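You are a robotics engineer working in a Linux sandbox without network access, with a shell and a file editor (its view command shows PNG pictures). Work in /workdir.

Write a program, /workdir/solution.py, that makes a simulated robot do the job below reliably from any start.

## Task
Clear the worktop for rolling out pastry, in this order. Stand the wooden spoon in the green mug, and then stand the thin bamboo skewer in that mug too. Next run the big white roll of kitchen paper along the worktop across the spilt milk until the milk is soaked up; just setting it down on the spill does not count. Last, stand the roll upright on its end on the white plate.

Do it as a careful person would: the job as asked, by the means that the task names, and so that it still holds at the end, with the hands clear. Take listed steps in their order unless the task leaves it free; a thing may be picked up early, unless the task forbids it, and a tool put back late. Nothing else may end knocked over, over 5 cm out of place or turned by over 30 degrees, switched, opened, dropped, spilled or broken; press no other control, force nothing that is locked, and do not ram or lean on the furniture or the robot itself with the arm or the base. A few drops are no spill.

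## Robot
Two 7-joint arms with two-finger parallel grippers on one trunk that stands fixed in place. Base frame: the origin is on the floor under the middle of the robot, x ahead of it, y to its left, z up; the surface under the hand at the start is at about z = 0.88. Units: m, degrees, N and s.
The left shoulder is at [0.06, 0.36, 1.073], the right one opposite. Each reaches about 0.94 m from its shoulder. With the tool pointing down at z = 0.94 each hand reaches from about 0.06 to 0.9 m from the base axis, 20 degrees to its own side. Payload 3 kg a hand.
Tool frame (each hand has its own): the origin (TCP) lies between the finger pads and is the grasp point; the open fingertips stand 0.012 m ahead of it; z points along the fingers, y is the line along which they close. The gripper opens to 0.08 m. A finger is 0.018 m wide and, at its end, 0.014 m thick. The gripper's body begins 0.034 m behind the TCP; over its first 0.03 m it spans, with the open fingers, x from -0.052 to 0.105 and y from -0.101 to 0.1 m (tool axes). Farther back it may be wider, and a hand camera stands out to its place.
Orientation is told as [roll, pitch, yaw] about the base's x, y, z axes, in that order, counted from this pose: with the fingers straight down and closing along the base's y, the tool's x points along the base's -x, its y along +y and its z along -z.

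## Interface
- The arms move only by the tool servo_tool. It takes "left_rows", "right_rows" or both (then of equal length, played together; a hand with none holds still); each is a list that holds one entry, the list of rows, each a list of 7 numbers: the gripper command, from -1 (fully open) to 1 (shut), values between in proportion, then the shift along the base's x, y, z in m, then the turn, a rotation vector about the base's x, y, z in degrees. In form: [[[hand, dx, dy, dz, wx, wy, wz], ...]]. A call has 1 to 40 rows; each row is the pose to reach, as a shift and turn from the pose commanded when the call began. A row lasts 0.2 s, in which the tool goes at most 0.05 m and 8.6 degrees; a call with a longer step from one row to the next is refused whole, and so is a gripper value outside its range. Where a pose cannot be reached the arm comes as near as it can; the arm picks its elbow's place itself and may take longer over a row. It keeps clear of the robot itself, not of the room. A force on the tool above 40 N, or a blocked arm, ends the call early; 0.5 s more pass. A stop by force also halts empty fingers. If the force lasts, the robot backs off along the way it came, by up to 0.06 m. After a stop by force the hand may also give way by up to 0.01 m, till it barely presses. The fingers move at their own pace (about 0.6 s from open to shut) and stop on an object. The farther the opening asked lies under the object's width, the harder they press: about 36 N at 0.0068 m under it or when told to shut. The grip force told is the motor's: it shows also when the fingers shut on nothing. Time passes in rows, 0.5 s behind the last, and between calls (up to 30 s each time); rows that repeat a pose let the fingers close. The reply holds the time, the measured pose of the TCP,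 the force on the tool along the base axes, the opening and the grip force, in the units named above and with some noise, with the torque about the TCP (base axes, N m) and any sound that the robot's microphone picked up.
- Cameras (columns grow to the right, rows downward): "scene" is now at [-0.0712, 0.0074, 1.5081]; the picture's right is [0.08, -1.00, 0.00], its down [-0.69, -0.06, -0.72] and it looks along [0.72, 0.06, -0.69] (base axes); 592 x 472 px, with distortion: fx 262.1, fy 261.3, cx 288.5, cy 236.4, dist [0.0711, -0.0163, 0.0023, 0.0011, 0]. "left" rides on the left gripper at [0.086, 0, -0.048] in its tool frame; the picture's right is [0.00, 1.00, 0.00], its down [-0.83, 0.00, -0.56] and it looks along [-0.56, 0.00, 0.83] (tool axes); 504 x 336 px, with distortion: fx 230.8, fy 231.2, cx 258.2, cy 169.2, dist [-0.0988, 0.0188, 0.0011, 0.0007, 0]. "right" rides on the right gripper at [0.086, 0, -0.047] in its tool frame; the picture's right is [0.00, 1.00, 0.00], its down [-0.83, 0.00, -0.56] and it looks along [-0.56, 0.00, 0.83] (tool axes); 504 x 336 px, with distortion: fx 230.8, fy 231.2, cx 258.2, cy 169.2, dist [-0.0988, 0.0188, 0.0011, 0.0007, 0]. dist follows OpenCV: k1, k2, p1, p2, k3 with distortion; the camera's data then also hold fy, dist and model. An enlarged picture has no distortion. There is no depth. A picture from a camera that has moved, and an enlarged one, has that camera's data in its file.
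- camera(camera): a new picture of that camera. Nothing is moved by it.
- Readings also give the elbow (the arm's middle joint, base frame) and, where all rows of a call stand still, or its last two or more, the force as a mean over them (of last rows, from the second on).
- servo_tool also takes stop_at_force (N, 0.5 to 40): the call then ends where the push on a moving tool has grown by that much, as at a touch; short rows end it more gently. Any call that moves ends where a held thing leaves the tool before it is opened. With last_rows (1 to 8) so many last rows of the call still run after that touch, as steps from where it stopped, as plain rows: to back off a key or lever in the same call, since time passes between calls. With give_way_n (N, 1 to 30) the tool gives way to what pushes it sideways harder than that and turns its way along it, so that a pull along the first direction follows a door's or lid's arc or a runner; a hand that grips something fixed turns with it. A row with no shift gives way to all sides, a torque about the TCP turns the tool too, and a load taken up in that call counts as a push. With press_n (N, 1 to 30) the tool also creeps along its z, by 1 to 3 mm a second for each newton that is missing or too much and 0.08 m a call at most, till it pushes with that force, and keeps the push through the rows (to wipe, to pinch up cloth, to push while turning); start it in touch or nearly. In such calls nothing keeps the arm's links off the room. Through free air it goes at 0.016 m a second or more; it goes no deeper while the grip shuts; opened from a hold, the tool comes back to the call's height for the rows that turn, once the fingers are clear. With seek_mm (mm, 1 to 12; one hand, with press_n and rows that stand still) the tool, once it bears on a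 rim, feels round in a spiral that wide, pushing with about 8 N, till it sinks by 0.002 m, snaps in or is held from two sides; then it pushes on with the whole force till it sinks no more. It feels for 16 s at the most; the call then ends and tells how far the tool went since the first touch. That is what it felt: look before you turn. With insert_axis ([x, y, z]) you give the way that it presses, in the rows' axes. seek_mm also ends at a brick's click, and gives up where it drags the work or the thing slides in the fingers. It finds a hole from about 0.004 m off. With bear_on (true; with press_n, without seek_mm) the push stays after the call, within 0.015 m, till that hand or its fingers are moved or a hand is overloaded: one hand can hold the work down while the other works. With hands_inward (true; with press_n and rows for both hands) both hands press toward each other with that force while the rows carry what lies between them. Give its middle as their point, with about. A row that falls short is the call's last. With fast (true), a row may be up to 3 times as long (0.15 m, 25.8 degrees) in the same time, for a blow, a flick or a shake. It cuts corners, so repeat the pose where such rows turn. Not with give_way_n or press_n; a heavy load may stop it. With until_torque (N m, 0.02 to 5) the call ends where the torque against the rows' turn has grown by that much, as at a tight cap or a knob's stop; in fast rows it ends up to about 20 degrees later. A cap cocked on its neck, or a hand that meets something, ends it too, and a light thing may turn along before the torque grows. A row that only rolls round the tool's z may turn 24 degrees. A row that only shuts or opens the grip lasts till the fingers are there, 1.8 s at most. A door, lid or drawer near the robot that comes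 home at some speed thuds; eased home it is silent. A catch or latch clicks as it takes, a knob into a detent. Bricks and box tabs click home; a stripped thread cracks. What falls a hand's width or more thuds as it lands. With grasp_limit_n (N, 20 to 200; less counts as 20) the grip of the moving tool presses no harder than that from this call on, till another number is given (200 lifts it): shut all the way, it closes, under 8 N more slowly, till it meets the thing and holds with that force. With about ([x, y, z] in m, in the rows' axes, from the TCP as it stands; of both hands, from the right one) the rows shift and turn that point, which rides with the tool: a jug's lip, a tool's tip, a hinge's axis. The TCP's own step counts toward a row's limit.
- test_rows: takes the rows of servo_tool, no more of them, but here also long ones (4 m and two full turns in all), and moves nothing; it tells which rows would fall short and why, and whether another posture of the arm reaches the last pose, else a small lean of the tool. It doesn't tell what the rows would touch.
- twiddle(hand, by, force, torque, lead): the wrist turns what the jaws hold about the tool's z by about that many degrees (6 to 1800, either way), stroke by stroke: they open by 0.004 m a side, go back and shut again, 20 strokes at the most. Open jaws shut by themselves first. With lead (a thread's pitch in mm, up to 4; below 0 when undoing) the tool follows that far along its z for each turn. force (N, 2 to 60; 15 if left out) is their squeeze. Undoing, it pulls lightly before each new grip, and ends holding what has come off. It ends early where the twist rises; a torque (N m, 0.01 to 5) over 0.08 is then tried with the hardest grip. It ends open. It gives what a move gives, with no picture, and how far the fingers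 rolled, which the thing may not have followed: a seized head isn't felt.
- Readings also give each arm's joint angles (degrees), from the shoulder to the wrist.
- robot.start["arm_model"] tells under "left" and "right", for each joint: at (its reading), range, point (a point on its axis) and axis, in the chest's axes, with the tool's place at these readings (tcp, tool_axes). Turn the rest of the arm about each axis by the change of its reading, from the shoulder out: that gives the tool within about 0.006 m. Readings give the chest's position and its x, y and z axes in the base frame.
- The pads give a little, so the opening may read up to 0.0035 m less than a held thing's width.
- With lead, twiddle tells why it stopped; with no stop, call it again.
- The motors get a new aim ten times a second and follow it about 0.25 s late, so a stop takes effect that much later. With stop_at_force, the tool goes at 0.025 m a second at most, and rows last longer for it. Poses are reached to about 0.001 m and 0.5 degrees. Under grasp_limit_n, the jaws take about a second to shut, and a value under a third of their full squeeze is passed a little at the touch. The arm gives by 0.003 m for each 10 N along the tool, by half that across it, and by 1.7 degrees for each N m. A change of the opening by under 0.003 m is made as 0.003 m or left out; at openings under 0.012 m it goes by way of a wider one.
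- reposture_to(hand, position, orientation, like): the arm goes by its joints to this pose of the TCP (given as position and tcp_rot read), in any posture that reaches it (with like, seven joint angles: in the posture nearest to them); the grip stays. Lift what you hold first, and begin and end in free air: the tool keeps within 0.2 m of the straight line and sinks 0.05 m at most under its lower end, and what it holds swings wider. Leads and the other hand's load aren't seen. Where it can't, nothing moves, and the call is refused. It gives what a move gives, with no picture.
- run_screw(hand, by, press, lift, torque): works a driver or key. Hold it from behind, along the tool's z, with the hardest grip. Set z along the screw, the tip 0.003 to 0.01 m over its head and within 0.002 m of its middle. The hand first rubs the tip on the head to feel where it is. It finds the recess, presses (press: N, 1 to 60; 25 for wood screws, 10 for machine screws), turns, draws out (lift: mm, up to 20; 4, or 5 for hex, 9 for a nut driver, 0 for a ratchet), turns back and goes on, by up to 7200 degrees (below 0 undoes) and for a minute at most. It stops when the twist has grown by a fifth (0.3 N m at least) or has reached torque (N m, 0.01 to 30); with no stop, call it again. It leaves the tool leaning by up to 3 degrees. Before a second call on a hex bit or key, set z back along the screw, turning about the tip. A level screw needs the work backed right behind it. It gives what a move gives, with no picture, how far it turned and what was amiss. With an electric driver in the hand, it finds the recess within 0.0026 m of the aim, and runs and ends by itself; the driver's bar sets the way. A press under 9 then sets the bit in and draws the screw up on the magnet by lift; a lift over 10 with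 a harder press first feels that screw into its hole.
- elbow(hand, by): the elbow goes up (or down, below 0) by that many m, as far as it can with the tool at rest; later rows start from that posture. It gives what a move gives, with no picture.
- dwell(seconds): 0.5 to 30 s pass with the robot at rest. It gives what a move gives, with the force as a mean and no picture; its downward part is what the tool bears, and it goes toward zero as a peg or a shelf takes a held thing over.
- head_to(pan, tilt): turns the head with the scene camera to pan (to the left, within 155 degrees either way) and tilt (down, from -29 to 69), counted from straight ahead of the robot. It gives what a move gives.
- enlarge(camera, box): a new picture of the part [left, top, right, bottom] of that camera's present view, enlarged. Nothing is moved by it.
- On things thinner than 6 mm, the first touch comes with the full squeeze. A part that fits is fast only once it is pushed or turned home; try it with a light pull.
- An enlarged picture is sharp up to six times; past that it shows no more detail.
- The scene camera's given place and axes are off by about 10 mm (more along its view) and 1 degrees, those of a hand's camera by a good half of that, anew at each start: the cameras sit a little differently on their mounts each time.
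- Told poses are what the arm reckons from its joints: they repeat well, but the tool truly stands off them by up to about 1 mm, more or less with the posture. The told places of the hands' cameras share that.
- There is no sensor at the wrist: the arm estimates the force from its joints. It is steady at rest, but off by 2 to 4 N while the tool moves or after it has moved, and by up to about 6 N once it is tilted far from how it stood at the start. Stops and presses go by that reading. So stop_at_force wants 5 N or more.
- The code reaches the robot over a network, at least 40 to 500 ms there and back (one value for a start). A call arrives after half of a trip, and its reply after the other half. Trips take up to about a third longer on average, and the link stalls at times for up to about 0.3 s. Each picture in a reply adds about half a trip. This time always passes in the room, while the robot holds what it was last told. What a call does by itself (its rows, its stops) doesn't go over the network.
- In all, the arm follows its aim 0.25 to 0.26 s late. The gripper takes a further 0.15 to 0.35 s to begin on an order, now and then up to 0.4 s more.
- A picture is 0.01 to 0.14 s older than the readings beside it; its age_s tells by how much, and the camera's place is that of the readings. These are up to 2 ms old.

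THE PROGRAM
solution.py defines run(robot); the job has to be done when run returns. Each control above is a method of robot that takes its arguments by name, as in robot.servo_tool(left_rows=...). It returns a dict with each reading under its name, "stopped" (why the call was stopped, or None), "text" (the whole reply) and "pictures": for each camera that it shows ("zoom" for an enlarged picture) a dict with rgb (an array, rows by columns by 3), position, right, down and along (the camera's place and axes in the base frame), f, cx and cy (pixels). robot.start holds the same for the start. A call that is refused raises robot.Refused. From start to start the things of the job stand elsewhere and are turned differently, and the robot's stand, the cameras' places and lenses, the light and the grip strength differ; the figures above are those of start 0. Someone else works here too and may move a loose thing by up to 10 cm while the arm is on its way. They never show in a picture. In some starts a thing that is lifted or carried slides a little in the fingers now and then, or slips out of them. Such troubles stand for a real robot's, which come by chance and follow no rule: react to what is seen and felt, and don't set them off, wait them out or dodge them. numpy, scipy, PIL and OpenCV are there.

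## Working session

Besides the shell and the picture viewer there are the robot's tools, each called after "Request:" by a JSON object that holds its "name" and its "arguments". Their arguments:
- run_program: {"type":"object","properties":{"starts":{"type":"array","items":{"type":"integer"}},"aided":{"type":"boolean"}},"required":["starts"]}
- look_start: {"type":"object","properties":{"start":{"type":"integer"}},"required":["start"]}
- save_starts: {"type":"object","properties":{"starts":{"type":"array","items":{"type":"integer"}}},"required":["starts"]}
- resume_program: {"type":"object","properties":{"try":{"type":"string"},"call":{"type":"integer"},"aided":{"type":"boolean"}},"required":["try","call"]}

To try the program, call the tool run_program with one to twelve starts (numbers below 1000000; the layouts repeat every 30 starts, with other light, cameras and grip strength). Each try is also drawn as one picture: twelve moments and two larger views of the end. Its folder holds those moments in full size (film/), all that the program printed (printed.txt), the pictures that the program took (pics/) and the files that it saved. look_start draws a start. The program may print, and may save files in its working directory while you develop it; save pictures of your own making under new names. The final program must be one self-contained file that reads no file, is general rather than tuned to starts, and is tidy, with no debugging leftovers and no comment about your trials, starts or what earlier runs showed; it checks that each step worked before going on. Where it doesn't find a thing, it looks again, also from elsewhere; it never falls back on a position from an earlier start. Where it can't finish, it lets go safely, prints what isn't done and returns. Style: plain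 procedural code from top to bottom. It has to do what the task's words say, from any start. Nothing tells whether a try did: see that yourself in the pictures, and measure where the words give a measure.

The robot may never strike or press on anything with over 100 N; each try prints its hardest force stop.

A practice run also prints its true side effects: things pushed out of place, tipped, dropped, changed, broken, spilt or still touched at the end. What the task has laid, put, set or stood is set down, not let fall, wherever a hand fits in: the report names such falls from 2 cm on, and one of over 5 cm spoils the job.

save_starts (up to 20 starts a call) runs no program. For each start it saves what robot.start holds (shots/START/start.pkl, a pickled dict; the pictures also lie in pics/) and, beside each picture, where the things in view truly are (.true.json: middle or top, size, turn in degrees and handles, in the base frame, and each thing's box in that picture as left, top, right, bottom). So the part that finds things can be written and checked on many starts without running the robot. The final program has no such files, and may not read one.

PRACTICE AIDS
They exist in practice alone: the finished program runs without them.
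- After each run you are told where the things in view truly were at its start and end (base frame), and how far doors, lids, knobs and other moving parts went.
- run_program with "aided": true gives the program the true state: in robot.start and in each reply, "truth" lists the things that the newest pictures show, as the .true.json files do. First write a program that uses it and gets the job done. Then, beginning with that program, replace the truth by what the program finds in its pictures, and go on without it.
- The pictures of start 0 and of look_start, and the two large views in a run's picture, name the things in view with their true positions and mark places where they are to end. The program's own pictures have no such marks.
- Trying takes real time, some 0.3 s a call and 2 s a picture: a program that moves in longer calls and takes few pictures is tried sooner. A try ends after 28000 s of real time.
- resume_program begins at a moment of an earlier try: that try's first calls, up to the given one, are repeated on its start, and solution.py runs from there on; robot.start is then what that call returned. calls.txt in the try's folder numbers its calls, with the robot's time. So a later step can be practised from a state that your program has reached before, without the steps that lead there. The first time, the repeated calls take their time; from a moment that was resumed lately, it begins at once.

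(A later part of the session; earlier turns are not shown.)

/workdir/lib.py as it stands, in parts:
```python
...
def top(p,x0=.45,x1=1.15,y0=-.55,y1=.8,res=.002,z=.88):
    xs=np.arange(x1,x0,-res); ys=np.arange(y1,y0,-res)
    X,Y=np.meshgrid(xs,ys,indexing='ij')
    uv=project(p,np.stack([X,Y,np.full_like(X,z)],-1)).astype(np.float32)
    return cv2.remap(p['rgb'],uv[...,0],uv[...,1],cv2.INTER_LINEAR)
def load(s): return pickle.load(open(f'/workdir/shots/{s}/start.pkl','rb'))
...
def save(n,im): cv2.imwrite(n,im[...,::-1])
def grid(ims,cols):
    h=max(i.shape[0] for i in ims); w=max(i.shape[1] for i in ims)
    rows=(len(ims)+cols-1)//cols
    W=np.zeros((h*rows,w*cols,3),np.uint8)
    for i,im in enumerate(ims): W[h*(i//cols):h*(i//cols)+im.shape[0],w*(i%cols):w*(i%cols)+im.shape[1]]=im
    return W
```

Request:
{"name": "run_program", "arguments": {"starts": [31,37,38,41,52,53,58,59,34,46,48,50], "aided": true}}

```text
start 31: the program ran to its end; ended at 32 s after 22 calls; force stops 0; side effects: none; picture: runs/008_start31/film.png
truly, at the start (base frame, m): wooden spoon middle [0.601, 0.543, 0.888], turned -145.0 degrees; mug middle [0.801, 0.113, 0.927], turned -98.0 degrees; bamboo skewer middle [0.572, 0.326, 0.882], turned 80.0 degrees; kitchen roll middle [0.578, -0.075, 0.995], turned -151.0 degrees; side plate middle [0.64, -0.3, 0.89], turned -90.0 degrees; loaf tin middle [0.905, -0.145, 0.915], turned 2.0 degrees; pastry brush middle [0.88, -0.245, 0.886], turned -2.0 degrees
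truly, at the end (base frame, m): wooden spoon middle [0.601, 0.543, 0.888], turned -145.0 degrees; mug middle [0.801, 0.113, 0.927], turned -98.0 degrees; bamboo skewer middle [0.572, 0.326, 0.882], turned 80.0 degrees; kitchen roll middle [0.578, -0.075, 0.995], turned -151.0 degrees; side plate middle [0.64, -0.3, 0.89], turned -90.0 degrees; teaspoon middle [0.8, 0.31, 0.887], turned -82.0 degrees; small glass bowl middle [0.95, 0.2, 0.925], turned -90.0 degrees; whisk middle [0.785, 0.56, 0.907], turned -87.0 degrees; baking cupboard drawer middle [0.736, 0.2, 0.758], slid to 0.0 (shut 0.0, open 0.475)
truly, parts that move: baking cupboard drawer slides from 0 (shut) to 475 (open) mm: 0 at the start, 0 to 0 on the way, 0 at the end
 t 1.6 p [0.6194, -0.1502, 1.2699] rot [0.0, -0.1, -0.1] F [-0.5, 0.4, -0.3] M [0.09, -0.01, -0.02] op 0.08 0.0 q [17.3, 9.0, 3.7, 77.8, -0.6, 93.2, 21.0]  
 t 4.3 p [0.6409, -0.1198, 1.2505] rot [-0.1, 0.1, -60.0] F [-0.9, -0.4, 0.4] M [0.13, -0.07, -0.04] op 0.08 0.1 q [22.0, 14.9, 0.5, 72.4, 0.0, 92.8, 82.5]  
 t 8.7 p [0.6396, -0.2001, 1.2495] rot [0.3, 0.0, 70.4] F [0.4, 0.8, 0.8] M [0.0, 0.21, -0.15] op 0.08 0.1 q [9.1, 9.0, 7.0, 80.8, -1.0, 90.5, -54.3]  
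 t 11.8 p [0.6001, -0.1997, 1.2499] rot [-0.1, -0.2, 149.9] F [0.5, 0.7, -1.2] M [-0.05, 0.19, 0.1] op 0.08 0.0 q [6.7, 1.2, 9.9, 90.7, 0.0, 88.1, -133.4]  
 t 15.6 p [0.5, -0.2505, 1.2701] rot [0.1, 0.1, 39.7] F [1.0, 1.7, 0.2] M [-0.14, -0.01, 0.12] op 0.08 0.1 q [-0.7, -18.4, 11.9, 108.5, 3.8, 89.6, -29.1]  
 t 17.8 p [0.6202, 0.2498, 1.2198] rot [0.0, 0.1, 0.0] F [-0.3, -0.7, 2.2] M [-0.01, 0.03, -0.04] op 0.08 0.0 q [7.6, 1.9, 3.6, 94.3, -0.1, 83.9, 11.2]  
 t 21.2 p [0.6604, 0.2202, 1.2001] rot [0.0, -0.3, 90.1] F [-0.4, -1.0, 1.9] M [0.04, 0.02, 0.03] op 0.08 0.0 q [11.9, 10.3, 1.5, 86.2, -0.6, 83.5, 103.6]  
 t 24.5 p [0.6593, 0.4204, 1.0799] rot [0.0, 0.0, 9.9] F [0.3, -1.1, 2.3] M [0.04, 0.0, -0.07] op 0.08 0.1 q [-3.2, 9.0, -2.7, 105.6, 0.5, 65.4, 3.8]  
 t 28.1 p [0.6802, 0.2501, 1.1998] rot [0.2, 0.1, -89.9] F [-0.1, 0.5, 2.4] M [-0.14, -0.02, -0.09] op 0.08 0.2 q [1.4, 13.0, 10.2, 82.9, -2.5, 84.1, -78.4]  
 t 31.4 p [0.6602, 0.2997, 1.1505] rot [-0.1, 0.2, -170.1] F [-1.1, -1.9, 1.9] M [0.22, -0.17, 0.01] op 0.08 0.1 q [-6.6, 7.6, 13.3, 97.4, -1.9, 75.0, -163.1]

start 37: the program ran to its end; ended at 31 s after 22 calls; force stops 0; side effects: none; picture: runs/008_start37/film.png
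truly, at the start (base frame, m): wooden spoon middle [0.693, 0.414, 0.888], turned -88.0 degrees; mug middle [0.978, 0.366, 0.927], turned -41.0 degrees; bamboo skewer middle [0.587, 0.25, 0.882], turned -97.0 degrees; kitchen roll middle [0.679, -0.105, 0.995], turned -169.0 degrees; side plate middle [0.69, -0.3, 0.89], turned -90.0 degrees
truly, at the end (base frame, m): wooden spoon middle [0.693, 0.414, 0.888], turned -88.0 degrees; mug middle [0.978, 0.366, 0.927], turned -41.0 degrees; bamboo skewer middle [0.587, 0.25, 0.882], turned -97.0 degrees; kitchen roll middle [0.679, -0.105, 0.995], turned -169.0 degrees; side plate middle [0.69, -0.3, 0.89], turned -90.0 degrees; teaspoon middle [0.85, 0.31, 0.887], turned -82.0 degrees; small glass bowl middle [1.0, 0.2, 0.925], turned -90.0 degrees; whisk middle [0.835, 0.56, 0.907], turned -87.0 degrees; baking cupboard drawer middle [0.786, 0.2, 0.758], slid to 0.0 (shut 0.0, open 0.475)
truly, parts that move: baking cupboard drawer slides from 0 (shut) to 475 (open) mm: 0 at the start, 0 to 0 on the way, 0 at the end
 t 1.6 p [0.62, -0.1504, 1.2694] rot [0.0, 0.1, 0.0] F [-1.0, -0.3, -0.9] M [0.08, -0.3, -0.04] op 0.0799 0.0 q [17.8, 9.1, 3.1, 77.6, -0.4, 93.4, 20.8]  
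 t 4.2 p [0.6399, -0.1194, 1.2508] rot [-0.2, -0.1, -60.1] F [1.1, -1.3, -1.3] M [0.07, -0.06, -0.1] op 0.0799 0.0 q [22.6, 14.9, 0.0, 72.3, -0.2, 93.0, 82.7]  
 t 8.6 p [0.6402, -0.2002, 1.2498] rot [0.3, 0.0, 70.1] F [0.7, -0.1, -1.7] M [-0.02, 0.0, -0.08] op 0.0799 0.1 q [9.6, 9.1, 6.4, 80.6, -0.9, 90.6, -54.2]  
 t 11.6 p [0.6, -0.1994, 1.2498] rot [0.1, 0.1, 149.9] F [-0.4, 0.5, -1.6] M [-0.11, -0.21, -0.11] op 0.0799 0.1 q [7.2, 1.2, 9.5, 90.8, -0.4, 88.1, -133.2]  
 t 15.4 p [0.4999, -0.2505, 1.2702] rot [-0.3, -0.3, 40.0] F [-0.7, -0.7, -2.0] M [0.07, -0.2, -0.1] op 0.0799 0.0 q [-0.3, -18.8, 11.6, 109.0, 3.6, 89.0, -29.3]  
 t 17.2 p [0.6196, 0.25, 1.2197] rot [0.0, 0.0, 0.1] F [1.0, -0.7, -1.0] M [0.11, 0.01, 0.0] op 0.0799 0.0 q [2.2, 1.7, 9.1, 94.6, -0.3, 83.7, 11.4]  
 t 20.6 p [0.66, 0.2202, 1.2003] rot [0.1, 0.2, 90.0] F [0.2, -0.9, 0.2] M [0.18, 0.05, 0.01] op 0.0799 0.1 q [7.2, 10.3, 6.6, 86.3, -1.0, 83.5, 103.8]  
 t 23.8 p [0.6604, 0.4203, 1.0796] rot [-0.1, 0.0, 9.7] F [0.6, 0.4, 0.5] M [-0.03, 0.0, -0.11] op 0.0799 0.0 q [-7.7, 9.2, 2.1, 105.5, -0.3, 65.3, 4.2]  
 t 27.4 p [0.6799, 0.2492, 1.2004] rot [0.2, 0.0, -89.5] F [0.7, -0.5, 0.7] M [0.0, 0.03, -0.2] op 0.0799 0.1 q [-2.5, 13.2, 14.7, 82.7, -3.3, 84.3, -77.3]  
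 t 30.6 p [0.6604, 0.3008, 1.1499] rot [-0.1, -0.3, -170.5] F [0.1, -0.1, 0.4] M [0.14, 0.05, -0.18] op 0.0799 0.0 q [-10.9, 8.1, 17.8, 96.9, -2.6, 75.7, -163.1]

start 38: the program ran to its end; ended at 36 s after 22 calls; force stops 0; side effects: none; picture: runs/008_start38/film.png
truly, at the start (base frame, m): wooden spoon middle [0.701, 0.517, 0.888], turned 87.0 degrees; mug middle [0.821, 0.104, 0.927], turned 176.0 degrees; bamboo skewer middle [0.624, 0.261, 0.882], turned 34.0 degrees; kitchen roll middle [0.713, -0.09, 0.995], turned 28.0 degrees; side plate middle [0.69, -0.3, 0.89], turned -90.0 degrees
truly, at the end (base frame, m): wooden spoon middle [0.701, 0.517, 0.888], turned 87.0 degrees; mug middle [0.821, 0.104, 0.927], turned 176.0 degrees; bamboo skewer middle [0.624, 0.261, 0.882], turned 34.0 degrees; kitchen roll middle [0.713, -0.09, 0.995], turned 28.0 degrees; side plate middle [0.69, -0.3, 0.89], turned -90.0 degrees; teaspoon middle [0.85, 0.31, 0.887], turned -82.0 degrees; small glass bowl middle [1.0, 0.2, 0.925], turned -90.0 degrees; whisk middle [0.835, 0.56, 0.907], turned -87.0 degrees; baking cupboard drawer middle [0.786, 0.2, 0.758], slid to 0.0 (shut 0.0, open 0.475)
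truly, parts that move: baking cupboard drawer slides from 0 (shut) to 475 (open) mm: 0 at the start, 0 to 0 on the way, 0 at the end
 t 2.2 p [0.6203, -0.1499, 1.2698] rot [0.0, 0.1, -0.1] F [-1.7, -1.1, 0.9] M [-0.06, -0.1, -0.01] op 0.08 0.0 q [17.3, 9.2, 3.6, 77.4, -0.5, 93.5, 21.0]  
 t 5.2 p [0.6397, -0.1204, 1.2498] rot [-0.1, -0.3, -59.9] F [-1.7, -1.5, 1.8] M [0.12, -0.05, -0.02] op 0.08 0.1 q [22.1, 14.5, 0.5, 73.0, -0.4, 92.5, 82.5]  
 t 10.0 p [0.6402, -0.1995, 1.2505] rot [0.0, 0.4, 70.0] F [0.1, 2.4, 1.0] M [-0.28, 0.11, -0.01] op 0.08 0.1 q [9.4, 9.2, 6.9, 80.3, -1.4, 90.8, -53.8]  
 t 13.6 p [0.5999, -0.2003, 1.2497] rot [0.0, 0.1, 150.3] F [-1.9, 0.4, 1.4] M [0.08, -0.2, 0.07] op 0.08 0.1 q [6.8, 1.1, 9.8, 90.9, -0.2, 88.0, -133.7]  
 t 17.8 p [0.5005, -0.2501, 1.2705] rot [-0.1, -0.4, 39.8] F [0.5, 0.0, 1.1] M [0.09, 0.17, 0.08] op 0.08 0.1 q [-0.6, -18.7, 11.8, 108.9, 3.8, 89.1, -29.2]  
 t 20.4 p [0.62, 0.2501, 1.2197] rot [0.0, 0.1, -0.1] F [-0.9, -2.8, 2.8] M [0.24, 0.02, 0.0] op 0.08 0.0 q [4.0, 1.8, 7.2, 94.5, -0.2, 83.8, 11.2]  
 t 24.2 p [0.6599, 0.2205, 1.2007] rot [-0.1, -0.1, 90.4] F [-2.4, 0.0, 1.4] M [-0.13, -0.22, 0.03] op 0.08 0.2 q [8.8, 10.1, 4.9, 86.5, -0.9, 83.3, 104.1]  
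 t 28.0 p [0.66, 0.4191, 1.0793] rot [-0.1, 0.1, 10.0] F [-0.7, -1.5, 0.0] M [0.11, 0.03, -0.03] op 0.08 0.1 q [-6.2, 9.2, 0.5, 105.5, 0.1, 65.4, 4.3]  
 t 32.0 p [0.68, 0.2505, 1.2004] rot [0.2, -0.1, -90.2] F [-0.2, 0.1, 2.3] M [-0.04, 0.13, -0.03] op 0.08 0.0 q [-1.3, 13.2, 13.2, 82.7, -3.0, 84.3, -78.4]  
 t 35.4 p [0.6599, 0.3003, 1.1497] rot [-0.1, 0.0, -170.1] F [0.9, 0.0, 1.8] M [0.04, -0.03, 0.08] op 0.08 0.2 q [-9.5, 7.7, 16.3, 97.5, -2.3, 75.2, -162.9]

start 41: the program ran to its end; ended at 30 s after 22 calls; force stops 0; side effects: none; picture: runs/008_start41/film.png
truly, at the start (base frame, m): wooden spoon middle [0.661, 0.372, 0.888], turned -101.0 degrees; mug middle [0.789, 0.015, 0.927], turned -121.0 degrees; bamboo skewer middle [0.661, 0.195, 0.882], turned -2.0 degrees; kitchen roll middle [0.692, -0.133, 0.995], turned 92.0 degrees; side plate middle [0.594, -0.323, 0.89], turned -174.0 degrees; teaspoon middle [0.8, 0.26, 0.887], turned -82.0 degrees; whisk middle [0.785, 0.51, 0.907], turned -87.0 degrees; small glass bowl middle [0.95, 0.15, 0.925], turned -90.0 degrees
truly, at the end (base frame, m): wooden spoon middle [0.661, 0.372, 0.888], turned -101.0 degrees; mug middle [0.789, 0.015, 0.927], turned -121.0 degrees; bamboo skewer middle [0.661, 0.195, 0.882], turned -2.0 degrees; kitchen roll middle [0.692, -0.133, 0.995], turned 92.0 degrees; side plate middle [0.594, -0.323, 0.89], turned -174.0 degrees; teaspoon middle [0.8, 0.26, 0.887], turned -82.0 degrees; whisk middle [0.785, 0.51, 0.907], turned -87.0 degrees; small glass bowl middle [0.95, 0.15, 0.925], turned -90.0 degrees; baking cupboard drawer middle [0.736, 0.15, 0.758], slid to 0.0 (shut 0.0, open 0.475); large glass bowl middle [0.93, 0.55,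 0.932], turned -90.0 degrees
truly, parts that move: baking cupboard drawer slides from 0 (shut) to 475 (open) mm: 0 at the start, 0 to 0 on the way, 0 at the end
 t 1.6 p [0.6201, -0.1495, 1.2698] rot [0.0, 0.0, 0.0] F [-0.1, 0.9, 0.3] M [-0.17, -0.03, -0.02] op 0.08 0.0 q [12.9, 9.2, 8.7, 77.6, -1.4, 93.3, 21.5]  
 t 4.0 p [0.6402, -0.1203, 1.2501] rot [-0.2, -0.1, -59.7] F [-1.0, 0.2, 1.5] M [-0.07, -0.04, 0.08] op 0.08 0.1 q [18.1, 14.9, 5.4, 72.6, -1.5, 92.8, 83.0]  
 t 8.3 p [0.6401, -0.1999, 1.2496] rot [0.4, 0.0, 70.0] F [0.8, 1.6, -0.9] M [-0.16, 0.24, 0.03] op 0.08 0.1 q [5.3, 9.2, 11.4, 80.6, -1.6, 90.7, -53.5]  
 t 11.4 p [0.5996, -0.2001, 1.2503] rot [-0.1, 0.1, 149.9] F [1.2, 1.5, 0.6] M [-0.14, 0.19, -0.03] op 0.08 0.1 q [2.7, 1.1, 14.0, 90.9, -0.3, 88.0, -133.2]  
 t 15.1 p [0.5004, -0.2505, 1.2699] rot [-0.1, -0.1, 39.7] F [1.9, 0.6, -0.8] M [-0.04, 0.24, -0.26] op 0.08 0.0 q [-4.7, -18.9, 15.1, 108.8, 4.8, 89.4, -30.1]  
 t 16.2 p [0.6196, 0.2508, 1.2197] rot [0.0, 0.0, 0.0] F [-1.3, 0.0, -0.8] M [-0.04, -0.17, 0.02] op 0.08 0.0 q [5.3, 1.6, 5.9, 94.7, -0.2, 83.7, 11.2]  
 t 19.9 p [0.6601, 0.219, 1.2] rot [0.0, 0.0, 90.2] F [0.2, -0.1, -0.3] M [-0.07, 0.33, -0.21] op 0.08 0.1 q [10.0, 10.3, 3.7, 86.4, -0.6, 83.4, 103.8]  
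 t 23.0 p [0.6599, 0.4202, 1.0803] rot [-0.1, 0.1, 9.6] F [-1.3, 0.7, -0.3] M [-0.21, -0.06, -0.11] op 0.08 0.1 q [-5.1, 9.2, -0.7, 105.4, 0.3, 65.6, 3.7]  
 t 26.4 p [0.6801, 0.2502, 1.2005] rot [0.2, 0.0, -90.0] F [-0.3, 1.5, 0.0] M [-0.01, 0.1, 0.06] op 0.08 0.0 q [-0.3, 13.2, 12.1, 82.7, -2.8, 84.2, -78.3]  
 t 29.5 p [0.6597, 0.2996, 1.1496] rot [-0.1, 0.0, -170.1] F [-1.6, 0.9, -0.5] M [-0.02, 0.02, -0.02] op 0.08 0.1 q [-8.4, 7.6, 15.2, 97.5, -2.2, 75.1, -162.9]

start 52: the program ran to its end; ended at 34 s after 22 calls; force stops 0; side effects: none; picture: runs/008_start52/film.png
truly, at the start (base frame, m): wooden spoon middle [0.685, 0.457, 0.888], turned -89.0 degrees; mug middle [0.781, -0.023, 0.927], turned 147.0 degrees; bamboo skewer middle [0.624, 0.235, 0.882], turned -81.0 degrees; kitchen roll middle [0.614, -0.118, 0.995], turned -175.0 degrees; side plate middle [0.604, -0.315, 0.89], turned -82.0 degrees; loaf tin middle [0.905, -0.195, 0.915], turned 2.0 degrees; pastry brush middle [0.88, -0.295, 0.886], turned -2.0 degrees
truly, at the end (base frame, m): wooden spoon middle [0.685, 0.457, 0.888], turned -89.0 degrees; mug middle [0.781, -0.023, 0.927], turned 147.0 degrees; bamboo skewer middle [0.624, 0.235, 0.882], turned -81.0 degrees; kitchen roll middle [0.614, -0.118, 0.995], turned -175.0 degrees; side plate middle [0.604, -0.315, 0.89], turned -82.0 degrees; teaspoon middle [0.8, 0.26, 0.887], turned -82.0 degrees; whisk middle [0.785, 0.51, 0.907], turned -87.0 degrees; small glass bowl middle [0.95, 0.15, 0.925], turned -90.0 degrees; large glass bowl middle [0.93, 0.55, 0.932], turned -90.0 degrees; baking cupboard drawer middle [0.736, 0.15, 0.758], slid to 0.0 (shut 0.0, open 0.475)
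truly, parts that move: baking cupboard drawer slides from 0 (shut) to 475 (open) mm: 0 at the start, 0 to 0 on the way, 0 at the end
 t 2.1 p [0.62, -0.1499, 1.2696] rot [0.0, 0.0, 0.0] F [0.1, 0.9, -0.1] M [-0.15, -0.04, 0.03] op 0.0801 0.1 q [14.9, 9.2, 6.5, 77.5, -1.0, 93.3, 21.2]  
 t 4.9 p [0.6407, -0.1198, 1.2502] rot [-0.2, -0.1, -60.2] F [1.1, 0.6, -0.5] M [-0.01, 0.06, 0.01] op 0.0801 0.0 q [19.9, 15.0, 3.2, 72.3, -1.0, 92.9, 83.2]  
 t 9.5 p [0.6388, -0.2005, 1.2502] rot [0.4, 0.1, 70.4] F [0.4, 0.9, 0.1] M [0.05, 0.08, 0.04] op 0.0801 0.1 q [7.0, 9.2, 9.4, 80.5, -1.3, 91.0, -54.1]  
 t 12.8 p [0.601, -0.1997, 1.2498] rot [-0.1, 0.2, 149.7] F [0.8, 0.8, 0.1] M [-0.14, -0.11, 0.02] op 0.0801 0.0 q [4.5, 1.2, 12.1, 90.8, -0.3, 87.8, -133.0]  
 t 16.9 p [0.4989, -0.2497, 1.2706] rot [-0.3, -0.3, 39.9] F [0.3, 1.5, -0.6] M [-0.11, -0.07, 0.02] op 0.0801 0.1 q [-2.8, -19.1, 13.7, 109.1, 4.3, 89.1, -29.8]  
 t 19.1 p [0.62, 0.2502, 1.2202] rot [0.0, 0.2, 0.0] F [-0.4, -0.6, 0.6] M [-0.01, 0.23, 0.03] op 0.0801 0.1 q [4.7, 1.8, 6.6, 94.3, -0.2, 84.0, 11.2]  
 t 22.7 p [0.6599, 0.2202, 1.1997] rot [-0.2, -0.2, 90.2] F [-0.5, 1.5, 1.8] M [-0.16, 0.11, 0.24] op 0.0801 0.0 q [9.4, 10.1, 4.3, 86.7, -1.0, 83.1, 103.9]  
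 t 26.2 p [0.6603, 0.4197, 1.0805] rot [0.0, 0.0, 9.7] F [0.2, -0.3, 0.3] M [0.11, 0.2, 0.19] op 0.0801 0.0 q [-5.6, 9.1, -0.1, 105.4, 0.0, 65.5, 4.0]  
 t 30.0 p [0.6793, 0.25, 1.1994] rot [0.3, 0.0, -89.7] F [0.3, 0.5, 0.5] M [-0.26, 0.39, 0.29] op 0.0801 0.0 q [-0.7, 12.9, 12.6, 83.2, -2.8, 83.9, -77.9]  
 t 33.5 p [0.6604, 0.3, 1.1506] rot [0.0, 0.1, -170.2] F [0.2, -0.3, 0.6] M [0.16, 0.16, -0.03] op 0.0801 0.0 q [-8.9, 7.7, 15.6, 97.3, -2.1, 75.2, -163.1]

start 53: the program ran to its end; ended at 36 s after 22 calls; force stops 0; side effects: none; picture: runs/008_start53/film.png
truly, at the start (base frame, m): wooden spoon middle [0.598, 0.62, 0.888], turned -132.0 degrees; mug middle [0.769, 0.115, 0.927], turned -71.0 degrees; bamboo skewer middle [0.624, 0.264, 0.882], turned -83.0 degrees; kitchen roll middle [0.666, -0.061, 0.995], turned -68.0 degrees; side plate middle [0.64, -0.3, 0.89], turned -90.0 degrees; teaspoon middle [0.8, 0.31, 0.887], turned -82.0 degrees
truly, at the end (base frame, m): wooden spoon middle [0.598, 0.62, 0.888], turned -132.0 degrees; mug middle [0.769, 0.115, 0.927], turned -71.0 degrees; bamboo skewer middle [0.624, 0.264, 0.882], turned -83.0 degrees; kitchen roll middle [0.666, -0.061, 0.995], turned -68.0 degrees; side plate middle [0.64, -0.3, 0.89], turned -90.0 degrees; teaspoon middle [0.8, 0.31, 0.887], turned -82.0 degrees; small glass bowl middle [0.95, 0.2, 0.925], turned -90.0 degrees; whisk middle [0.785, 0.56, 0.907], turned -87.0 degrees; baking cupboard drawer middle [0.736, 0.2, 0.758], slid to 0.0 (shut 0.0, open 0.475)
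truly, parts that move: baking cupboard drawer slides from 0 (shut) to 475 (open) mm: 0 at the start, 0 to 0 on the way, 0 at the end
 t 2.5 p [0.6196, -0.1504, 1.2701] rot [0.0, 0.0, 0.0] F [1.1, -0.1, 0.6] M [-0.08, 0.15, 0.1] op 0.08 0.0 q [18.6, 9.1, 2.1, 77.5, -0.3, 93.4, 20.7]  
 t 5.5 p [0.6402, -0.1195, 1.2502] rot [-0.3, -0.1, -60.2] F [1.2, -0.3, 0.1] M [-0.01, 0.11, 0.0] op 0.08 0.0 q [23.3, 15.0, -0.9, 72.3, 0.1, 93.0, 82.6]  
 t 10.4 p [0.6405, -0.2006, 1.2498] rot [0.5, 0.2, 70.1] F [1.3, 0.0, 0.6] M [-0.07, 0.37, 0.03] op 0.08 0.0 q [10.3, 9.4, 5.7, 80.2, -0.8, 91.1, -54.2]  
 t 13.8 p [0.5998, -0.1992, 1.25] rot [-0.4, -0.1, 150.1] F [0.0, -1.7, 0.2] M [0.13, 0.23, -0.08] op 0.08 0.0 q [7.8, 1.0, 8.7, 91.0, 0.2, 87.8, -133.5]  
 t 18.0 p [0.4997, -0.2507, 1.2699] rot [-0.1, -0.1, 39.9] F [0.1, 0.4, 0.5] M [0.14, 0.12, 0.06] op 0.08 0.1 q [0.3, -18.6, 11.1, 108.8, 3.5, 89.4, -29.1]  
 t 20.0 p [0.6206, 0.2502, 1.2193] rot [0.0, 0.1, 0.0] F [-1.5, 0.9, -0.9] M [-0.11, -0.11, 0.21] op 0.08 0.2 q [2.2, 1.9, 9.0, 94.3, -0.3, 83.9, 11.3]  
 t 23.8 p [0.659, 0.2198, 1.2006] rot [0.0, -0.3, 90.0] F [-0.8, 0.1, 0.8] M [0.05, 0.02, 0.19] op 0.08 0.1 q [7.4, 10.1, 6.6, 86.6, -1.5, 83.5, 104.1]  
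 t 27.4 p [0.6606, 0.4201, 1.0802] rot [-0.1, 0.4, 9.9] F [-1.2, 0.2, -1.0] M [-0.02, -0.18, 0.09] op 0.08 0.1 q [-7.7, 9.5, 2.1, 104.9, -0.2, 66.0, 4.3]  
 t 31.4 p [0.6796, 0.2496, 1.2] rot [0.3, -0.1, -89.7] F [-1.1, 0.5, -0.1] M [-0.05, -0.1, 0.04] op 0.08 0.1 q [-2.6, 13.1, 14.8, 83.0, -3.3, 84.0, -77.5]  
 t 35.1 p [0.6601, 0.3004, 1.1503] rot [-0.1, 0.1, -170.2] F [0.0, 0.0, 0.5] M [-0.04, 0.02, 0.02] op 0.08 0.1 q [-10.9, 7.8, 17.8, 97.4, -2.6, 75.2, -162.9]

start 58: the program ran to its end; ended at 30 s after 22 calls; force stops 0; side effects: none; picture: runs/008_start58/film.png
truly, at the start (base frame, m): wooden spoon middle [0.737, 0.481, 0.888], turned -95.0 degrees; mug middle [0.818, 0.11, 0.927], turned -13.0 degrees; bamboo skewer middle [0.644, 0.38, 0.882], turned -123.0 degrees; kitchen roll middle [0.653, -0.216, 0.995], turned 14.0 degrees; side plate middle [0.886, -0.394, 0.89], turned 95.0 degrees
truly, at the end (base frame, m): wooden spoon middle [0.737, 0.481, 0.888], turned -95.0 degrees; mug middle [0.818, 0.11, 0.927], turned -13.0 degrees; bamboo skewer middle [0.644, 0.38, 0.882], turned -123.0 degrees; kitchen roll middle [0.653, -0.216, 0.995], turned 14.0 degrees; side plate middle [0.886, -0.394, 0.89], turned 95.0 degrees; teaspoon middle [0.85, 0.31, 0.887], turned -82.0 degrees; small glass bowl middle [1.0, 0.2, 0.925], turned -90.0 degrees; whisk middle [0.835, 0.56, 0.907], turned -87.0 degrees; baking cupboard drawer middle [0.786, 0.2, 0.758], slid to 0.0 (shut 0.0, open 0.475)
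truly, parts that move: baking cupboard drawer slides from 0 (shut) to 475 (open) mm: 0 at the start, 0 to 0 on the way, 0 at the end
 t 1.8 p [0.6202, -0.1499, 1.2695] rot [0.1, 0.0, 0.0] F [0.5, 0.1, 0.5] M [-0.04, 0.28, -0.11] op 0.08 0.1 q [12.3, 9.2, 9.4, 77.6, -1.4, 93.3, 21.5]  
 t 4.3 p [0.6399, -0.1197, 1.2509] rot [-0.2, -0.1, -60.1] F [1.0, -1.4, 1.0] M [0.19, 0.1, -0.21] op 0.08 0.1 q [17.7, 14.9, 6.0, 72.5, -1.6, 92.9, 83.5]  
 t 8.6 p [0.64, -0.2008, 1.25] rot [0.1, 0.0, 70.2] F [-0.6, -0.2, 1.5] M [-0.01, 0.13, 0.0] op 0.08 0.1 q [4.7, 9.0, 12.0, 80.9, -1.8, 90.4, -53.7]  
 t 11.6 p [0.5997, -0.2, 1.2496] rot [0.0, -0.1, 149.8] F [1.3, -1.2, -0.2] M [-0.05, 0.17, -0.22] op 0.08 0.0 q [2.3, 1.2, 14.5, 90.8, -0.2, 88.2, -133.1]  
 t 15.3 p [0.5002, -0.2496, 1.2706] rot [-0.2, 0.0, 40.1] F [1.5, -1.1, 1.0] M [0.16, 0.35, 0.03] op 0.08 0.0 q [-4.9, -18.8, 15.5, 108.5, 4.8, 89.5, -30.4]  
 t 16.8 p [0.6194, 0.2498, 1.2204] rot [0.0, 0.1, 0.0] F [-0.2, 2.8, 0.8] M [-0.14, -0.01, 0.09] op 0.08 0.1 q [9.0, 1.7, 2.2, 94.5, -0.1, 83.9, 11.2]  
 t 20.2 p [0.6601, 0.2202, 1.1999] rot [0.0, -0.1, 89.9] F [-0.7, 2.6, 2.2] M [-0.25, 0.01, 0.12] op 0.08 0.0 q [13.1, 10.2, 0.0, 86.4, -0.1, 83.4, 103.1]  
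 t 23.1 p [0.6601, 0.4204, 1.08] rot [0.2, 0.2, 9.9] F [-1.8, -0.4, -0.5] M [0.2, -0.25, -0.14] op 0.08 0.0 q [-2.0, 9.3, -4.0, 105.2, 0.5, 65.7, 3.8]  
 t 26.6 p [0.6797, 0.2497, 1.1996] rot [-0.4, 0.1, -89.7] F [-2.4, 1.6, 0.6] M [0.11, -0.15, -0.04] op 0.08 0.0 q [2.4, 13.4, 9.0, 82.1, -2.1, 85.0, -78.4]  
 t 29.8 p [0.6604, 0.3001, 1.1501] rot [0.1, -0.2, -170.0] F [-1.4, 2.0, -0.6] M [-0.16, -0.08, 0.04] op 0.08 0.0 q [-5.8, 7.8, 12.3, 97.1, -1.5, 75.4, -163.3]

start 59: the program ran to its end; ended at 29 s after 22 calls; force stops 0; side effects: none; picture: runs/008_start59/film.png
truly, at the start (base frame, m): wooden spoon middle [0.559, 0.415, 0.888], turned 75.0 degrees; mug middle [0.775, 0.12, 0.927], turned 112.0 degrees; bamboo skewer middle [0.58, 0.2, 0.882], turned -163.0 degrees; kitchen roll middle [0.575, -0.074, 0.995], turned -29.0 degrees; side plate middle [0.635, -0.277, 0.89], turned 90.0 degrees; teaspoon middle [0.8, 0.31, 0.887], turned -82.0 degrees
truly, at the end (base frame, m): wooden spoon middle [0.559, 0.415, 0.888], turned 75.0 degrees; mug middle [0.775, 0.12, 0.927], turned 112.0 degrees; bamboo skewer middle [0.58, 0.2, 0.882], turned -163.0 degrees; kitchen roll middle [0.575, -0.074, 0.995], turned -29.0 degrees; side plate middle [0.635, -0.277, 0.89], turned 90.0 degrees; teaspoon middle [0.8, 0.31, 0.887], turned -82.0 degrees; small glass bowl middle [0.95, 0.2, 0.925], turned -90.0 degrees; whisk middle [0.785, 0.56, 0.907], turned -87.0 degrees; baking cupboard drawer middle [0.736, 0.2, 0.758], slid to 0.0 (shut 0.0, open 0.475)
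truly, parts that move: baking cupboard drawer slides from 0 (shut) to 475 (open) mm: 0 at the start, 0 to 0 on the way, 0 at the end
 t 1.6 p [0.6204, -0.15, 1.2698] rot [0.0, 0.1, 0.0] F [0.5, -0.3, -0.2] M [0.02, 0.12, -0.16] op 0.0799 0.1 q [18.5, 9.3, 2.3, 77.3, -0.3, 93.5, 20.8]  
 t 4.0 p [0.6394, -0.1193, 1.2506] rot [-0.2, -0.2, -59.9] F [-0.7, -0.9, 0.3] M [0.1, 0.0, -0.12] op 0.0799 0.0 q [23.2, 14.8, -0.7, 72.5, 0.0, 92.9, 82.4]  
 t 8.3 p [0.6405, -0.2009, 1.2497] rot [0.2, 0.1, 70.0] F [-0.6, 0.1, 0.2] M [0.01, -0.02, -0.12] op 0.0799 0.1 q [10.3, 9.1, 5.7, 80.6, -0.9, 90.6, -54.0]  
 t 11.4 p [0.5998, -0.1995, 1.2501] rot [0.0, 0.3, 150.0] F [-0.6, -0.5, 0.1] M [0.12, -0.01, -0.1] op 0.0799 0.2 q [7.9, 1.0, 8.8, 91.0, -0.4, 87.8, -133.2]  
 t 15.1 p [0.5004, -0.2496, 1.2696] rot [-0.1, -0.4, 40.1] F [0.7, -1.2, -0.6] M [0.15, 0.04, -0.07] op 0.0799 0.0 q [0.4, -18.7, 11.1, 109.0, 3.6, 88.9, -29.2]  
 t 16.7 p [0.6199, 0.2495, 1.2201] rot [0.0, 0.1, 0.0] F [-0.2, -0.3, 1.1] M [0.12, -0.06, 0.02] op 0.0799 0.0 q [5.9, 1.8, 5.4, 94.4, -0.1, 83.9, 11.2]  
 t 20.0 p [0.6595, 0.2204, 1.2003] rot [0.0, 0.0, 89.9] F [-0.8, 2.7, 1.3] M [-0.14, -0.13, -0.09] op 0.0799 0.0 q [10.4, 10.1, 3.1, 86.6, -0.6, 83.4, 103.4]  
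 t 22.9 p [0.6604, 0.4204, 1.0793] rot [-0.1, -0.2, 10.0] F [0.3, -1.0, 0.1] M [0.14, 0.01, -0.08] op 0.0799 0.0 q [-4.6, 9.1, -1.2, 105.7, 0.3, 65.0, 4.0]  
 t 26.4 p [0.6797, 0.2492, 1.1999] rot [0.3, 0.2, -90.1] F [-0.8, 1.7, 0.9] M [-0.14, -0.15, -0.12] op 0.0799 0.0 q [0.2, 13.0, 11.6, 83.0, -2.9, 84.0, -78.2]  
 t 29.2 p [0.6603, 0.3012, 1.1507] rot [0.1, -0.1, -170.0] F [0.0, -1.2, 1.1] M [0.09, -0.06, -0.04] op 0.0799 0.0 q [-8.1, 7.8, 14.7, 97.1, -1.9, 75.4, -163.1]

start 34: the program ran to its end; ended at 29 s after 22 calls; force stops 0; side effects: none; picture: runs/008_start34/film.png
truly, at the start (base frame, m): wooden spoon middle [0.591, 0.406, 0.888], turned 97.0 degrees; mug middle [0.844, -0.043, 0.927], turned 50.0 degrees; bamboo skewer middle [0.687, 0.249, 0.882], turned -74.0 degrees; kitchen roll middle [0.617, -0.135, 0.995], turned -27.0 degrees; side plate middle [0.69, -0.35, 0.89], turned -90.0 degrees
truly, at the end (base frame, m): wooden spoon middle [0.591, 0.406, 0.888], turned 97.0 degrees; mug middle [0.844, -0.043, 0.927], turned 50.0 degrees; bamboo skewer middle [0.687, 0.249, 0.882], turned -74.0 degrees; kitchen roll middle [0.617, -0.135, 0.995], turned -27.0 degrees; side plate middle [0.69, -0.35, 0.89], turned -90.0 degrees; teaspoon middle [0.85, 0.26, 0.887], turned -82.0 degrees; whisk middle [0.835, 0.51, 0.907], turned -87.0 degrees; small glass bowl middle [1.0, 0.15, 0.925], turned -90.0 degrees; baking cupboard drawer middle [0.786, 0.15, 0.758], slid to 0.0 (shut 0.0, open 0.475)
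truly, parts that move: baking cupboard drawer slides from 0 (shut) to 475 (open) mm: 0 at the start, 0 to 0 on the way, 0 at the end
 t 1.9 p [0.6203, -0.1502, 1.2704] rot [0.0, 0.0, 0.0] F [0.3, -0.6, 1.3] M [-0.16, -0.04, -0.18] op 0.08 0.3 q [11.7, 9.3, 10.1, 77.3, -1.6, 93.5, 21.6]  
 t 4.4 p [0.6394, -0.1195, 1.2494] rot [-0.3, -0.1, -60.0] F [0.9, -1.2, 0.7] M [0.03, 0.03, -0.2] op 0.08 0.2 q [17.2, 14.8, 6.7, 72.7, -1.8, 92.8, 83.6]  
 t 8.6 p [0.6404, -0.2002, 1.2512] rot [0.5, 0.1, 70.0] F [0.4, 0.4, 0.3] M [-0.05, 0.07, -0.14] op 0.08 0.1 q [4.2, 9.6, 12.6, 79.9, -1.9, 91.2, -53.4]  
 t 11.7 p [0.5996, -0.2002, 1.2492] rot [0.0, 0.2, 150.1] F [0.2, -0.1, 0.3] M [0.09, 0.01, -0.12] op 0.08 0.0 q [1.6, 1.0, 15.1, 91.2, -0.4, 87.7, -133.4]  
 t 15.3 p [0.5001, -0.2497, 1.2699] rot [-0.2, -0.4, 40.0] F [0.7, -0.6, 1.0] M [0.11, 0.17, -0.14] op 0.08 0.1 q [-5.9, -19.2, 16.1, 109.1, 5.3, 89.0, -30.7]  
 t 16.7 p [0.6197, 0.2503, 1.2196] rot [0.1, 0.0, 0.1] F [0.6, 1.1, 0.5] M [-0.23, 0.19, -0.03] op 0.08 0.1 q [7.1, 1.7, 4.1, 94.5, -0.2, 83.8, 11.3]  
 t 20.0 p [0.6602, 0.2197, 1.2] rot [0.0, 0.0, 90.0] F [-0.5, -0.4, 0.0] M [-0.08, 0.03, 0.0] op 0.08 0.0 q [11.4, 10.3, 1.9, 86.3, -0.4, 83.4, 103.4]  
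 t 22.8 p [0.6604, 0.4199, 1.0803] rot [-0.2, 0.2, 9.8] F [0.4, 0.2, 1.3] M [-0.16, 0.09, 0.02] op 0.08 0.1 q [-3.7, 9.3, -2.2, 105.2, 0.6, 65.8, 3.7]  
 t 26.3 p [0.6792, 0.2499, 1.1996] rot [0.0, 0.0, -89.9] F [-0.1, 0.1, 0.7] M [-0.08, 0.16, -0.13] op 0.08 0.1 q [1.0, 13.0, 10.6, 82.9, -2.4, 84.3, -78.4]  
 t 29.3 p [0.6602, 0.3004, 1.1507] rot [0.2, -0.3, -170.0] F [-0.4, 0.8, 0.6] M [-0.02, -0.05, 0.1] op 0.08 0.0 q [-7.2, 7.9, 13.8, 97.0, -1.6, 75.7, -163.1]

start 46: the program ran to its end; ended at 28 s after 22 calls; force stops 0; side effects: none; picture: runs/008_start46/film.png
truly, at the start (base frame, m): wooden spoon middle [0.781, 0.328, 0.888], turned 85.0 degrees; mug middle [0.876, 0.077, 0.927], turned -57.0 degrees; bamboo skewer middle [0.643, 0.321, 0.882], turned -87.0 degrees; kitchen roll middle [0.69, -0.13, 0.995], turned 139.0 degrees; side plate middle [0.745, -0.338, 0.89], turned -1.0 degrees
truly, at the end (base frame, m): wooden spoon middle [0.781, 0.328, 0.888], turned 85.0 degrees; mug middle [0.876, 0.077, 0.927], turned -57.0 degrees; bamboo skewer middle [0.643, 0.321, 0.882], turned -87.0 degrees; kitchen roll middle [0.69, -0.13, 0.995], turned 139.0 degrees; side plate middle [0.745, -0.338, 0.89], turned -1.0 degrees; teaspoon middle [0.9, 0.26, 0.887], turned -82.0 degrees; whisk middle [0.885, 0.51, 0.907], turned -87.0 degrees
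 t 1.3 p [0.6204, -0.1502, 1.2695] rot [0.0, 0.0, 0.0] F [-2.4, -0.1, 0.1] M [-0.1, -0.15, -0.11] op 0.0801 0.1 q [17.4, 9.2, 3.6, 77.5, -0.5, 93.3, 20.9]  
 t 3.8 p [0.6398, -0.1195, 1.25] rot [-0.2, -0.2, -60.2] F [-1.9, -1.4, -0.9] M [0.22, -0.44, -0.01] op 0.0801 0.1 q [22.2, 14.8, 0.5, 72.6, -0.3, 92.8, 82.8]  
 t 8.0 p [0.6394, -0.2009, 1.2501] rot [0.2, 0.0, 70.4] F [-1.0, 0.1, -0.8] M [0.05, -0.08, 0.14] op 0.0801 0.1 q [9.2, 8.9, 6.9, 80.8, -0.9, 90.5, -54.4]  
 t 10.8 p [0.6005, -0.1997, 1.2506] rot [0.0, 0.2, 150.0] F [-1.4, 0.2, -0.3] M [0.18, -0.09, -0.09] op 0.0801 0.0 q [6.8, 1.2, 9.9, 90.7, -0.4, 88.0, -133.3]  
 t 14.4 p [0.5004, -0.2504, 1.2697] rot [0.1, 0.1, 39.7] F [-0.5, -0.1, 0.3] M [-0.03, -0.05, 0.08] op 0.0801 0.0 q [-0.6, -18.4, 11.8, 108.6, 3.8, 89.6, -29.1]  
 t 15.7 p [0.6194, 0.25, 1.2199] rot [0.0, 0.1, 0.0] F [-0.2, -1.6, -0.1] M [-0.01, -0.23, 0.11] op 0.0801 0.0 q [5.7, 1.7, 5.6, 94.6, -0.2, 83.8, 11.2]  
 t 18.9 p [0.6608, 0.2205, 1.2001] rot [0.0, -0.2, 89.9] F [0.1, 0.8, 0.4] M [-0.18, -0.26, 0.08] op 0.0801 0.0 q [10.3, 10.3, 3.3, 86.2, -0.8, 83.5, 103.5]  
 t 21.8 p [0.6599, 0.4199, 1.0794] rot [0.2, 0.3, 10.1] F [0.3, -0.1, 0.1] M [0.02, -0.27, 0.09] op 0.0801 0.1 q [-4.7, 9.3, -1.0, 105.3, 0.0, 65.7, 4.5]  
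 t 25.2 p [0.6797, 0.2497, 1.2004] rot [0.0, -0.2, -90.0] F [-0.8, -1.0, 0.7] M [0.02, -0.36, 0.03] op 0.0801 0.1 q [-0.1, 13.2, 11.8, 82.6, -2.5, 84.5, -78.3]  
 t 28.2 p [0.6598, 0.3004, 1.1506] rot [0.0, -0.2, -170.0] F [0.0, -1.7, 1.4] M [0.14, -0.23, 0.06] op 0.0801 0.1 q [-8.2, 7.8, 14.9, 97.1, -2.0, 75.6, -163.0]

start 48: the program ran to its end; ended at 37 s after 22 calls; force stops 0; side effects: none; picture: runs/008_start48/film.png
truly, at the start (base frame, m): wooden spoon middle [0.696, 0.312, 0.888], turned 90.0 degrees; mug middle [0.888, -0.01, 0.927], turned -89.0 degrees; bamboo skewer middle [0.598, 0.41, 0.882], turned 66.0 degrees; kitchen roll middle [0.605, -0.112, 0.995], turned 28.0 degrees; side plate middle [0.69, -0.35, 0.89], turned -90.0 degrees
truly, at the end (base frame, m): wooden spoon middle [0.696, 0.312, 0.888], turned 90.0 degrees; mug middle [0.888, -0.01, 0.927], turned -89.0 degrees; bamboo skewer middle [0.598, 0.41, 0.882], turned 66.0 degrees; kitchen roll middle [0.605, -0.112, 0.995], turned 28.0 degrees; side plate middle [0.69, -0.35, 0.89], turned -90.0 degrees; teaspoon middle [0.85, 0.26, 0.887], turned -82.0 degrees; whisk middle [0.835, 0.51, 0.907], turned -87.0 degrees; small glass bowl middle [1.0, 0.15, 0.925], turned -90.0 degrees; baking cupboard drawer middle [0.786, 0.15, 0.758], slid to 0.0 (shut 0.0, open 0.475)
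truly, parts that move: baking cupboard drawer slides from 0 (shut) to 475 (open) mm: 0 at the start, 0 to 0 on the way, 0 at the end
 t 2.4 p [0.6202, -0.1501, 1.2693] rot [0.0, 0.0, 0.0] F [-0.3, 0.1, -0.2] M [0.04, 0.09, -0.01] op 0.08 0.1 q [14.3, 9.2, 7.1, 77.6, -1.1, 93.3, 21.2]  
 t 5.6 p [0.6404, -0.1194, 1.2511] rot [-0.2, -0.1, -59.9] F [0.3, 0.5, 0.5] M [-0.01, 0.17, 0.14] op 0.08 0.1 q [19.5, 15.0, 3.8, 72.2, -1.1, 93.0, 83.0]  
 t 10.6 p [0.64, -0.2, 1.2497] rot [0.2, -0.1, 70.1] F [1.1, 0.4, -0.3] M [0.02, 0.05, 0.08] op 0.08 0.0 q [6.5, 9.0, 9.9, 80.8, -1.3, 90.4, -53.8]  
 t 14.1 p [0.5993, -0.2007, 1.25] rot [-0.2, 0.2, 149.8] F [1.0, -0.2, 0.7] M [-0.12, 0.13, 0.23] op 0.08 0.0 q [4.0, 0.8, 12.6, 91.3, -0.2, 87.7, -133.2]  
 t 18.4 p [0.5003, -0.2495, 1.2696] rot [0.4, 0.1, 40.0] F [0.4, 1.2, 0.9] M [-0.27, -0.01, 0.11] op 0.08 0.1 q [-3.3, -18.5, 14.0, 108.4, 4.7, 89.7, -30.0]  
 t 20.5 p [0.6203, 0.2499, 1.2202] rot [0.0, 0.0, 0.0] F [0.7, -0.3, 0.3] M [0.06, 0.1, -0.04] op 0.08 0.2 q [7.0, 1.8, 4.2, 94.4, -0.2, 83.9, 11.2]  
 t 24.4 p [0.6596, 0.2201, 1.2] rot [0.0, 0.0, 90.0] F [0.9, -1.3, 0.9] M [0.08, 0.09, -0.14] op 0.08 0.0 q [11.4, 10.1, 1.9, 86.5, -0.4, 83.3, 103.4]  
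 t 28.1 p [0.6601, 0.4201, 1.0799] rot [-0.1, 0.1, 9.9] F [0.4, -0.8, 1.8] M [-0.02, -0.03, -0.01] op 0.08 0.0 q [-3.7, 9.2, -2.2, 105.4, 0.5, 65.6, 3.9]  
 t 32.3 p [0.6802, 0.2496, 1.2005] rot [0.2, 0.1, -90.0] F [0.2, -1.1, 0.2] M [0.17, -0.13, -0.08] op 0.08 0.0 q [0.9, 13.1, 10.7, 82.7, -2.5, 84.2, -78.4]  
 t 36.0 p [0.6598, 0.3001, 1.1494] rot [0.1, 0.0, -170.1] F [1.8, -0.7, -0.3] M [0.05, 0.09, 0.0] op 0.08 0.0 q [-7.2, 7.6, 13.8, 97.5, -1.8, 75.1, -163.2]

start 50: the program ran to its end; ended at 33 s after 22 calls; force stops 0; side effects: none; picture: runs/008_start50/film.png
truly, at the start (base frame, m): wooden spoon middle [0.699, 0.305, 0.888], turned -81.0 degrees; mug middle [0.84, 0.152, 0.927], turned -90.0 degrees; bamboo skewer middle [0.592, 0.375, 0.882], turned 72.0 degrees; kitchen roll middle [0.732, -0.085, 0.995], turned -113.0 degrees; side plate middle [0.627, -0.279, 0.89], turned -180.0 degrees
truly, at the end (base frame, m): wooden spoon middle [0.699, 0.305, 0.888], turned -81.0 degrees; mug middle [0.84, 0.152, 0.927], turned -90.0 degrees; bamboo skewer middle [0.592, 0.375, 0.882], turned 72.0 degrees; kitchen roll middle [0.732, -0.085, 0.995], turned -113.0 degrees; side plate middle [0.627, -0.279, 0.89], turned -180.0 degrees; teaspoon middle [0.85, 0.31, 0.887], turned -82.0 degrees; small glass bowl middle [1.0, 0.2, 0.925], turned -90.0 degrees; whisk middle [0.835, 0.56, 0.907], turned -87.0 degrees; baking cupboard drawer middle [0.786, 0.2, 0.758], slid to 0.0 (shut 0.0, open 0.475)
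truly, parts that move: baking cupboard drawer slides from 0 (shut) to 475 (open) mm: 0 at the start, 0 to 0 on the way, 0 at the end
 t 1.9 p [0.62, -0.1498, 1.2702] rot [0.0, 0.0, 0.0] F [0.8, -1.4, 0.0] M [0.23, -0.07, 0.06] op 0.0799 0.1 q [18.1, 9.1, 2.8, 77.5, -0.4, 93.4, 20.8]  
 t 4.7 p [0.6399, -0.1198, 1.2496] rot [-0.3, -0.1, -60.1] F [0.2, 0.2, -0.8] M [0.12, 0.07, 0.03] op 0.0799 0.0 q [22.7, 14.9, -0.2, 72.6, -0.1, 92.9, 82.6]  
 t 9.2 p [0.6406, -0.2005, 1.2504] rot [0.5, 0.2, 70.0] F [1.4, 0.3, -1.7] M [0.04, 0.06, -0.09] op 0.0799 0.1 q [9.8, 9.4, 6.3, 80.0, -0.9, 91.2, -54.0]  
 t 12.6 p [0.5994, -0.1994, 1.2498] rot [-0.2, -0.2, 150.3] F [0.7, 0.2, 0.4] M [0.23, -0.2, -0.13] op 0.0799 0.1 q [7.3, 1.0, 9.3, 90.9, 0.1, 88.0, -133.8]  
 t 16.6 p [0.5002, -0.2503, 1.2702] rot [0.0, -0.2, 39.7] F [0.2, -0.4, 0.1] M [0.26, 0.07, -0.08] op 0.0799 0.1 q [-0.2, -18.5, 11.5, 108.8, 3.7, 89.3, -29.0]  
 t 18.7 p [0.6194, 0.25, 1.2201] rot [0.0, 0.0, 0.0] F [-1.8, -1.2, -0.1] M [0.25, -0.44, -0.01] op 0.0799 0.0 q [4.0, 1.7, 7.3, 94.5, -0.3, 83.9, 11.3]  
 t 22.2 p [0.6604, 0.2199, 1.1993] rot [-0.1, 0.0, 90.2] F [-1.4, -1.8, 2.2] M [0.11, -0.35, 0.05] op 0.0799 0.1 q [8.8, 10.2, 4.8, 86.5, -0.9, 83.2, 103.9]  
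 t 25.6 p [0.6599, 0.4207, 1.08] rot [-0.1, 0.3, 10.0] F [0.8, -0.8, 0.4] M [0.01, -0.23, 0.0] op 0.0799 0.2 q [-6.2, 9.3, 0.5, 105.2, 0.0, 65.8, 4.2]  
 t 29.4 p [0.6805, 0.2497, 1.2005] rot [0.3, -0.2, -90.1] F [0.3, -0.5, 1.7] M [-0.17, -0.16, 0.06] op 0.0799 0.1 q [-1.3, 13.1, 13.2, 82.8, -2.8, 84.1, -78.3]  
 t 32.5 p [0.6597, 0.2999, 1.1497] rot [0.0, 0.0, -170.1] F [0.9, 0.7, -1.8] M [-0.1, -0.18, 0.04] op 0.0799 0.0 q [-9.4, 7.6, 16.2, 97.5, -2.2, 75.1, -162.9]
```

```bash
cd /workdir; ls runs runs/*start31
```

```text
runs:
003_start0
004_start0
005_start0
006_start0
007_start0
008_start31
008_start34
008_start37
008_start38
008_start41
008_start46
008_start48
008_start50
008_start52
008_start53
008_start58
008_start59

runs/008_start31:
calls.txt
film
film.png
pics
printed.txt
solution.py
views.pkl
```

```bash
cd /workdir; python3 -c "
from lib import *
V=pickle.load(open('runs/008_start38/views.pkl','rb'))
ims=[]
for c,p,T in V:
    im=top(p,.5,1.1,-.55,.8,.0024)
    g=np.log(cv2.GaussianBlur(im.astype(np.float32).mean(2),(0,0),1)+8); g=g-cv2.GaussianBlur(g,(0,0),8)
    g=np.clip(128+g*500,0,255).astype(np.uint8); im=np.dstack([g]*3); cv2.putText(im,c,(5,20),0,.6,(255,255,0),2); ims.append(im)
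save('/tmp/m.png',grid(ims,3))
"
```

```text
(no output)
```

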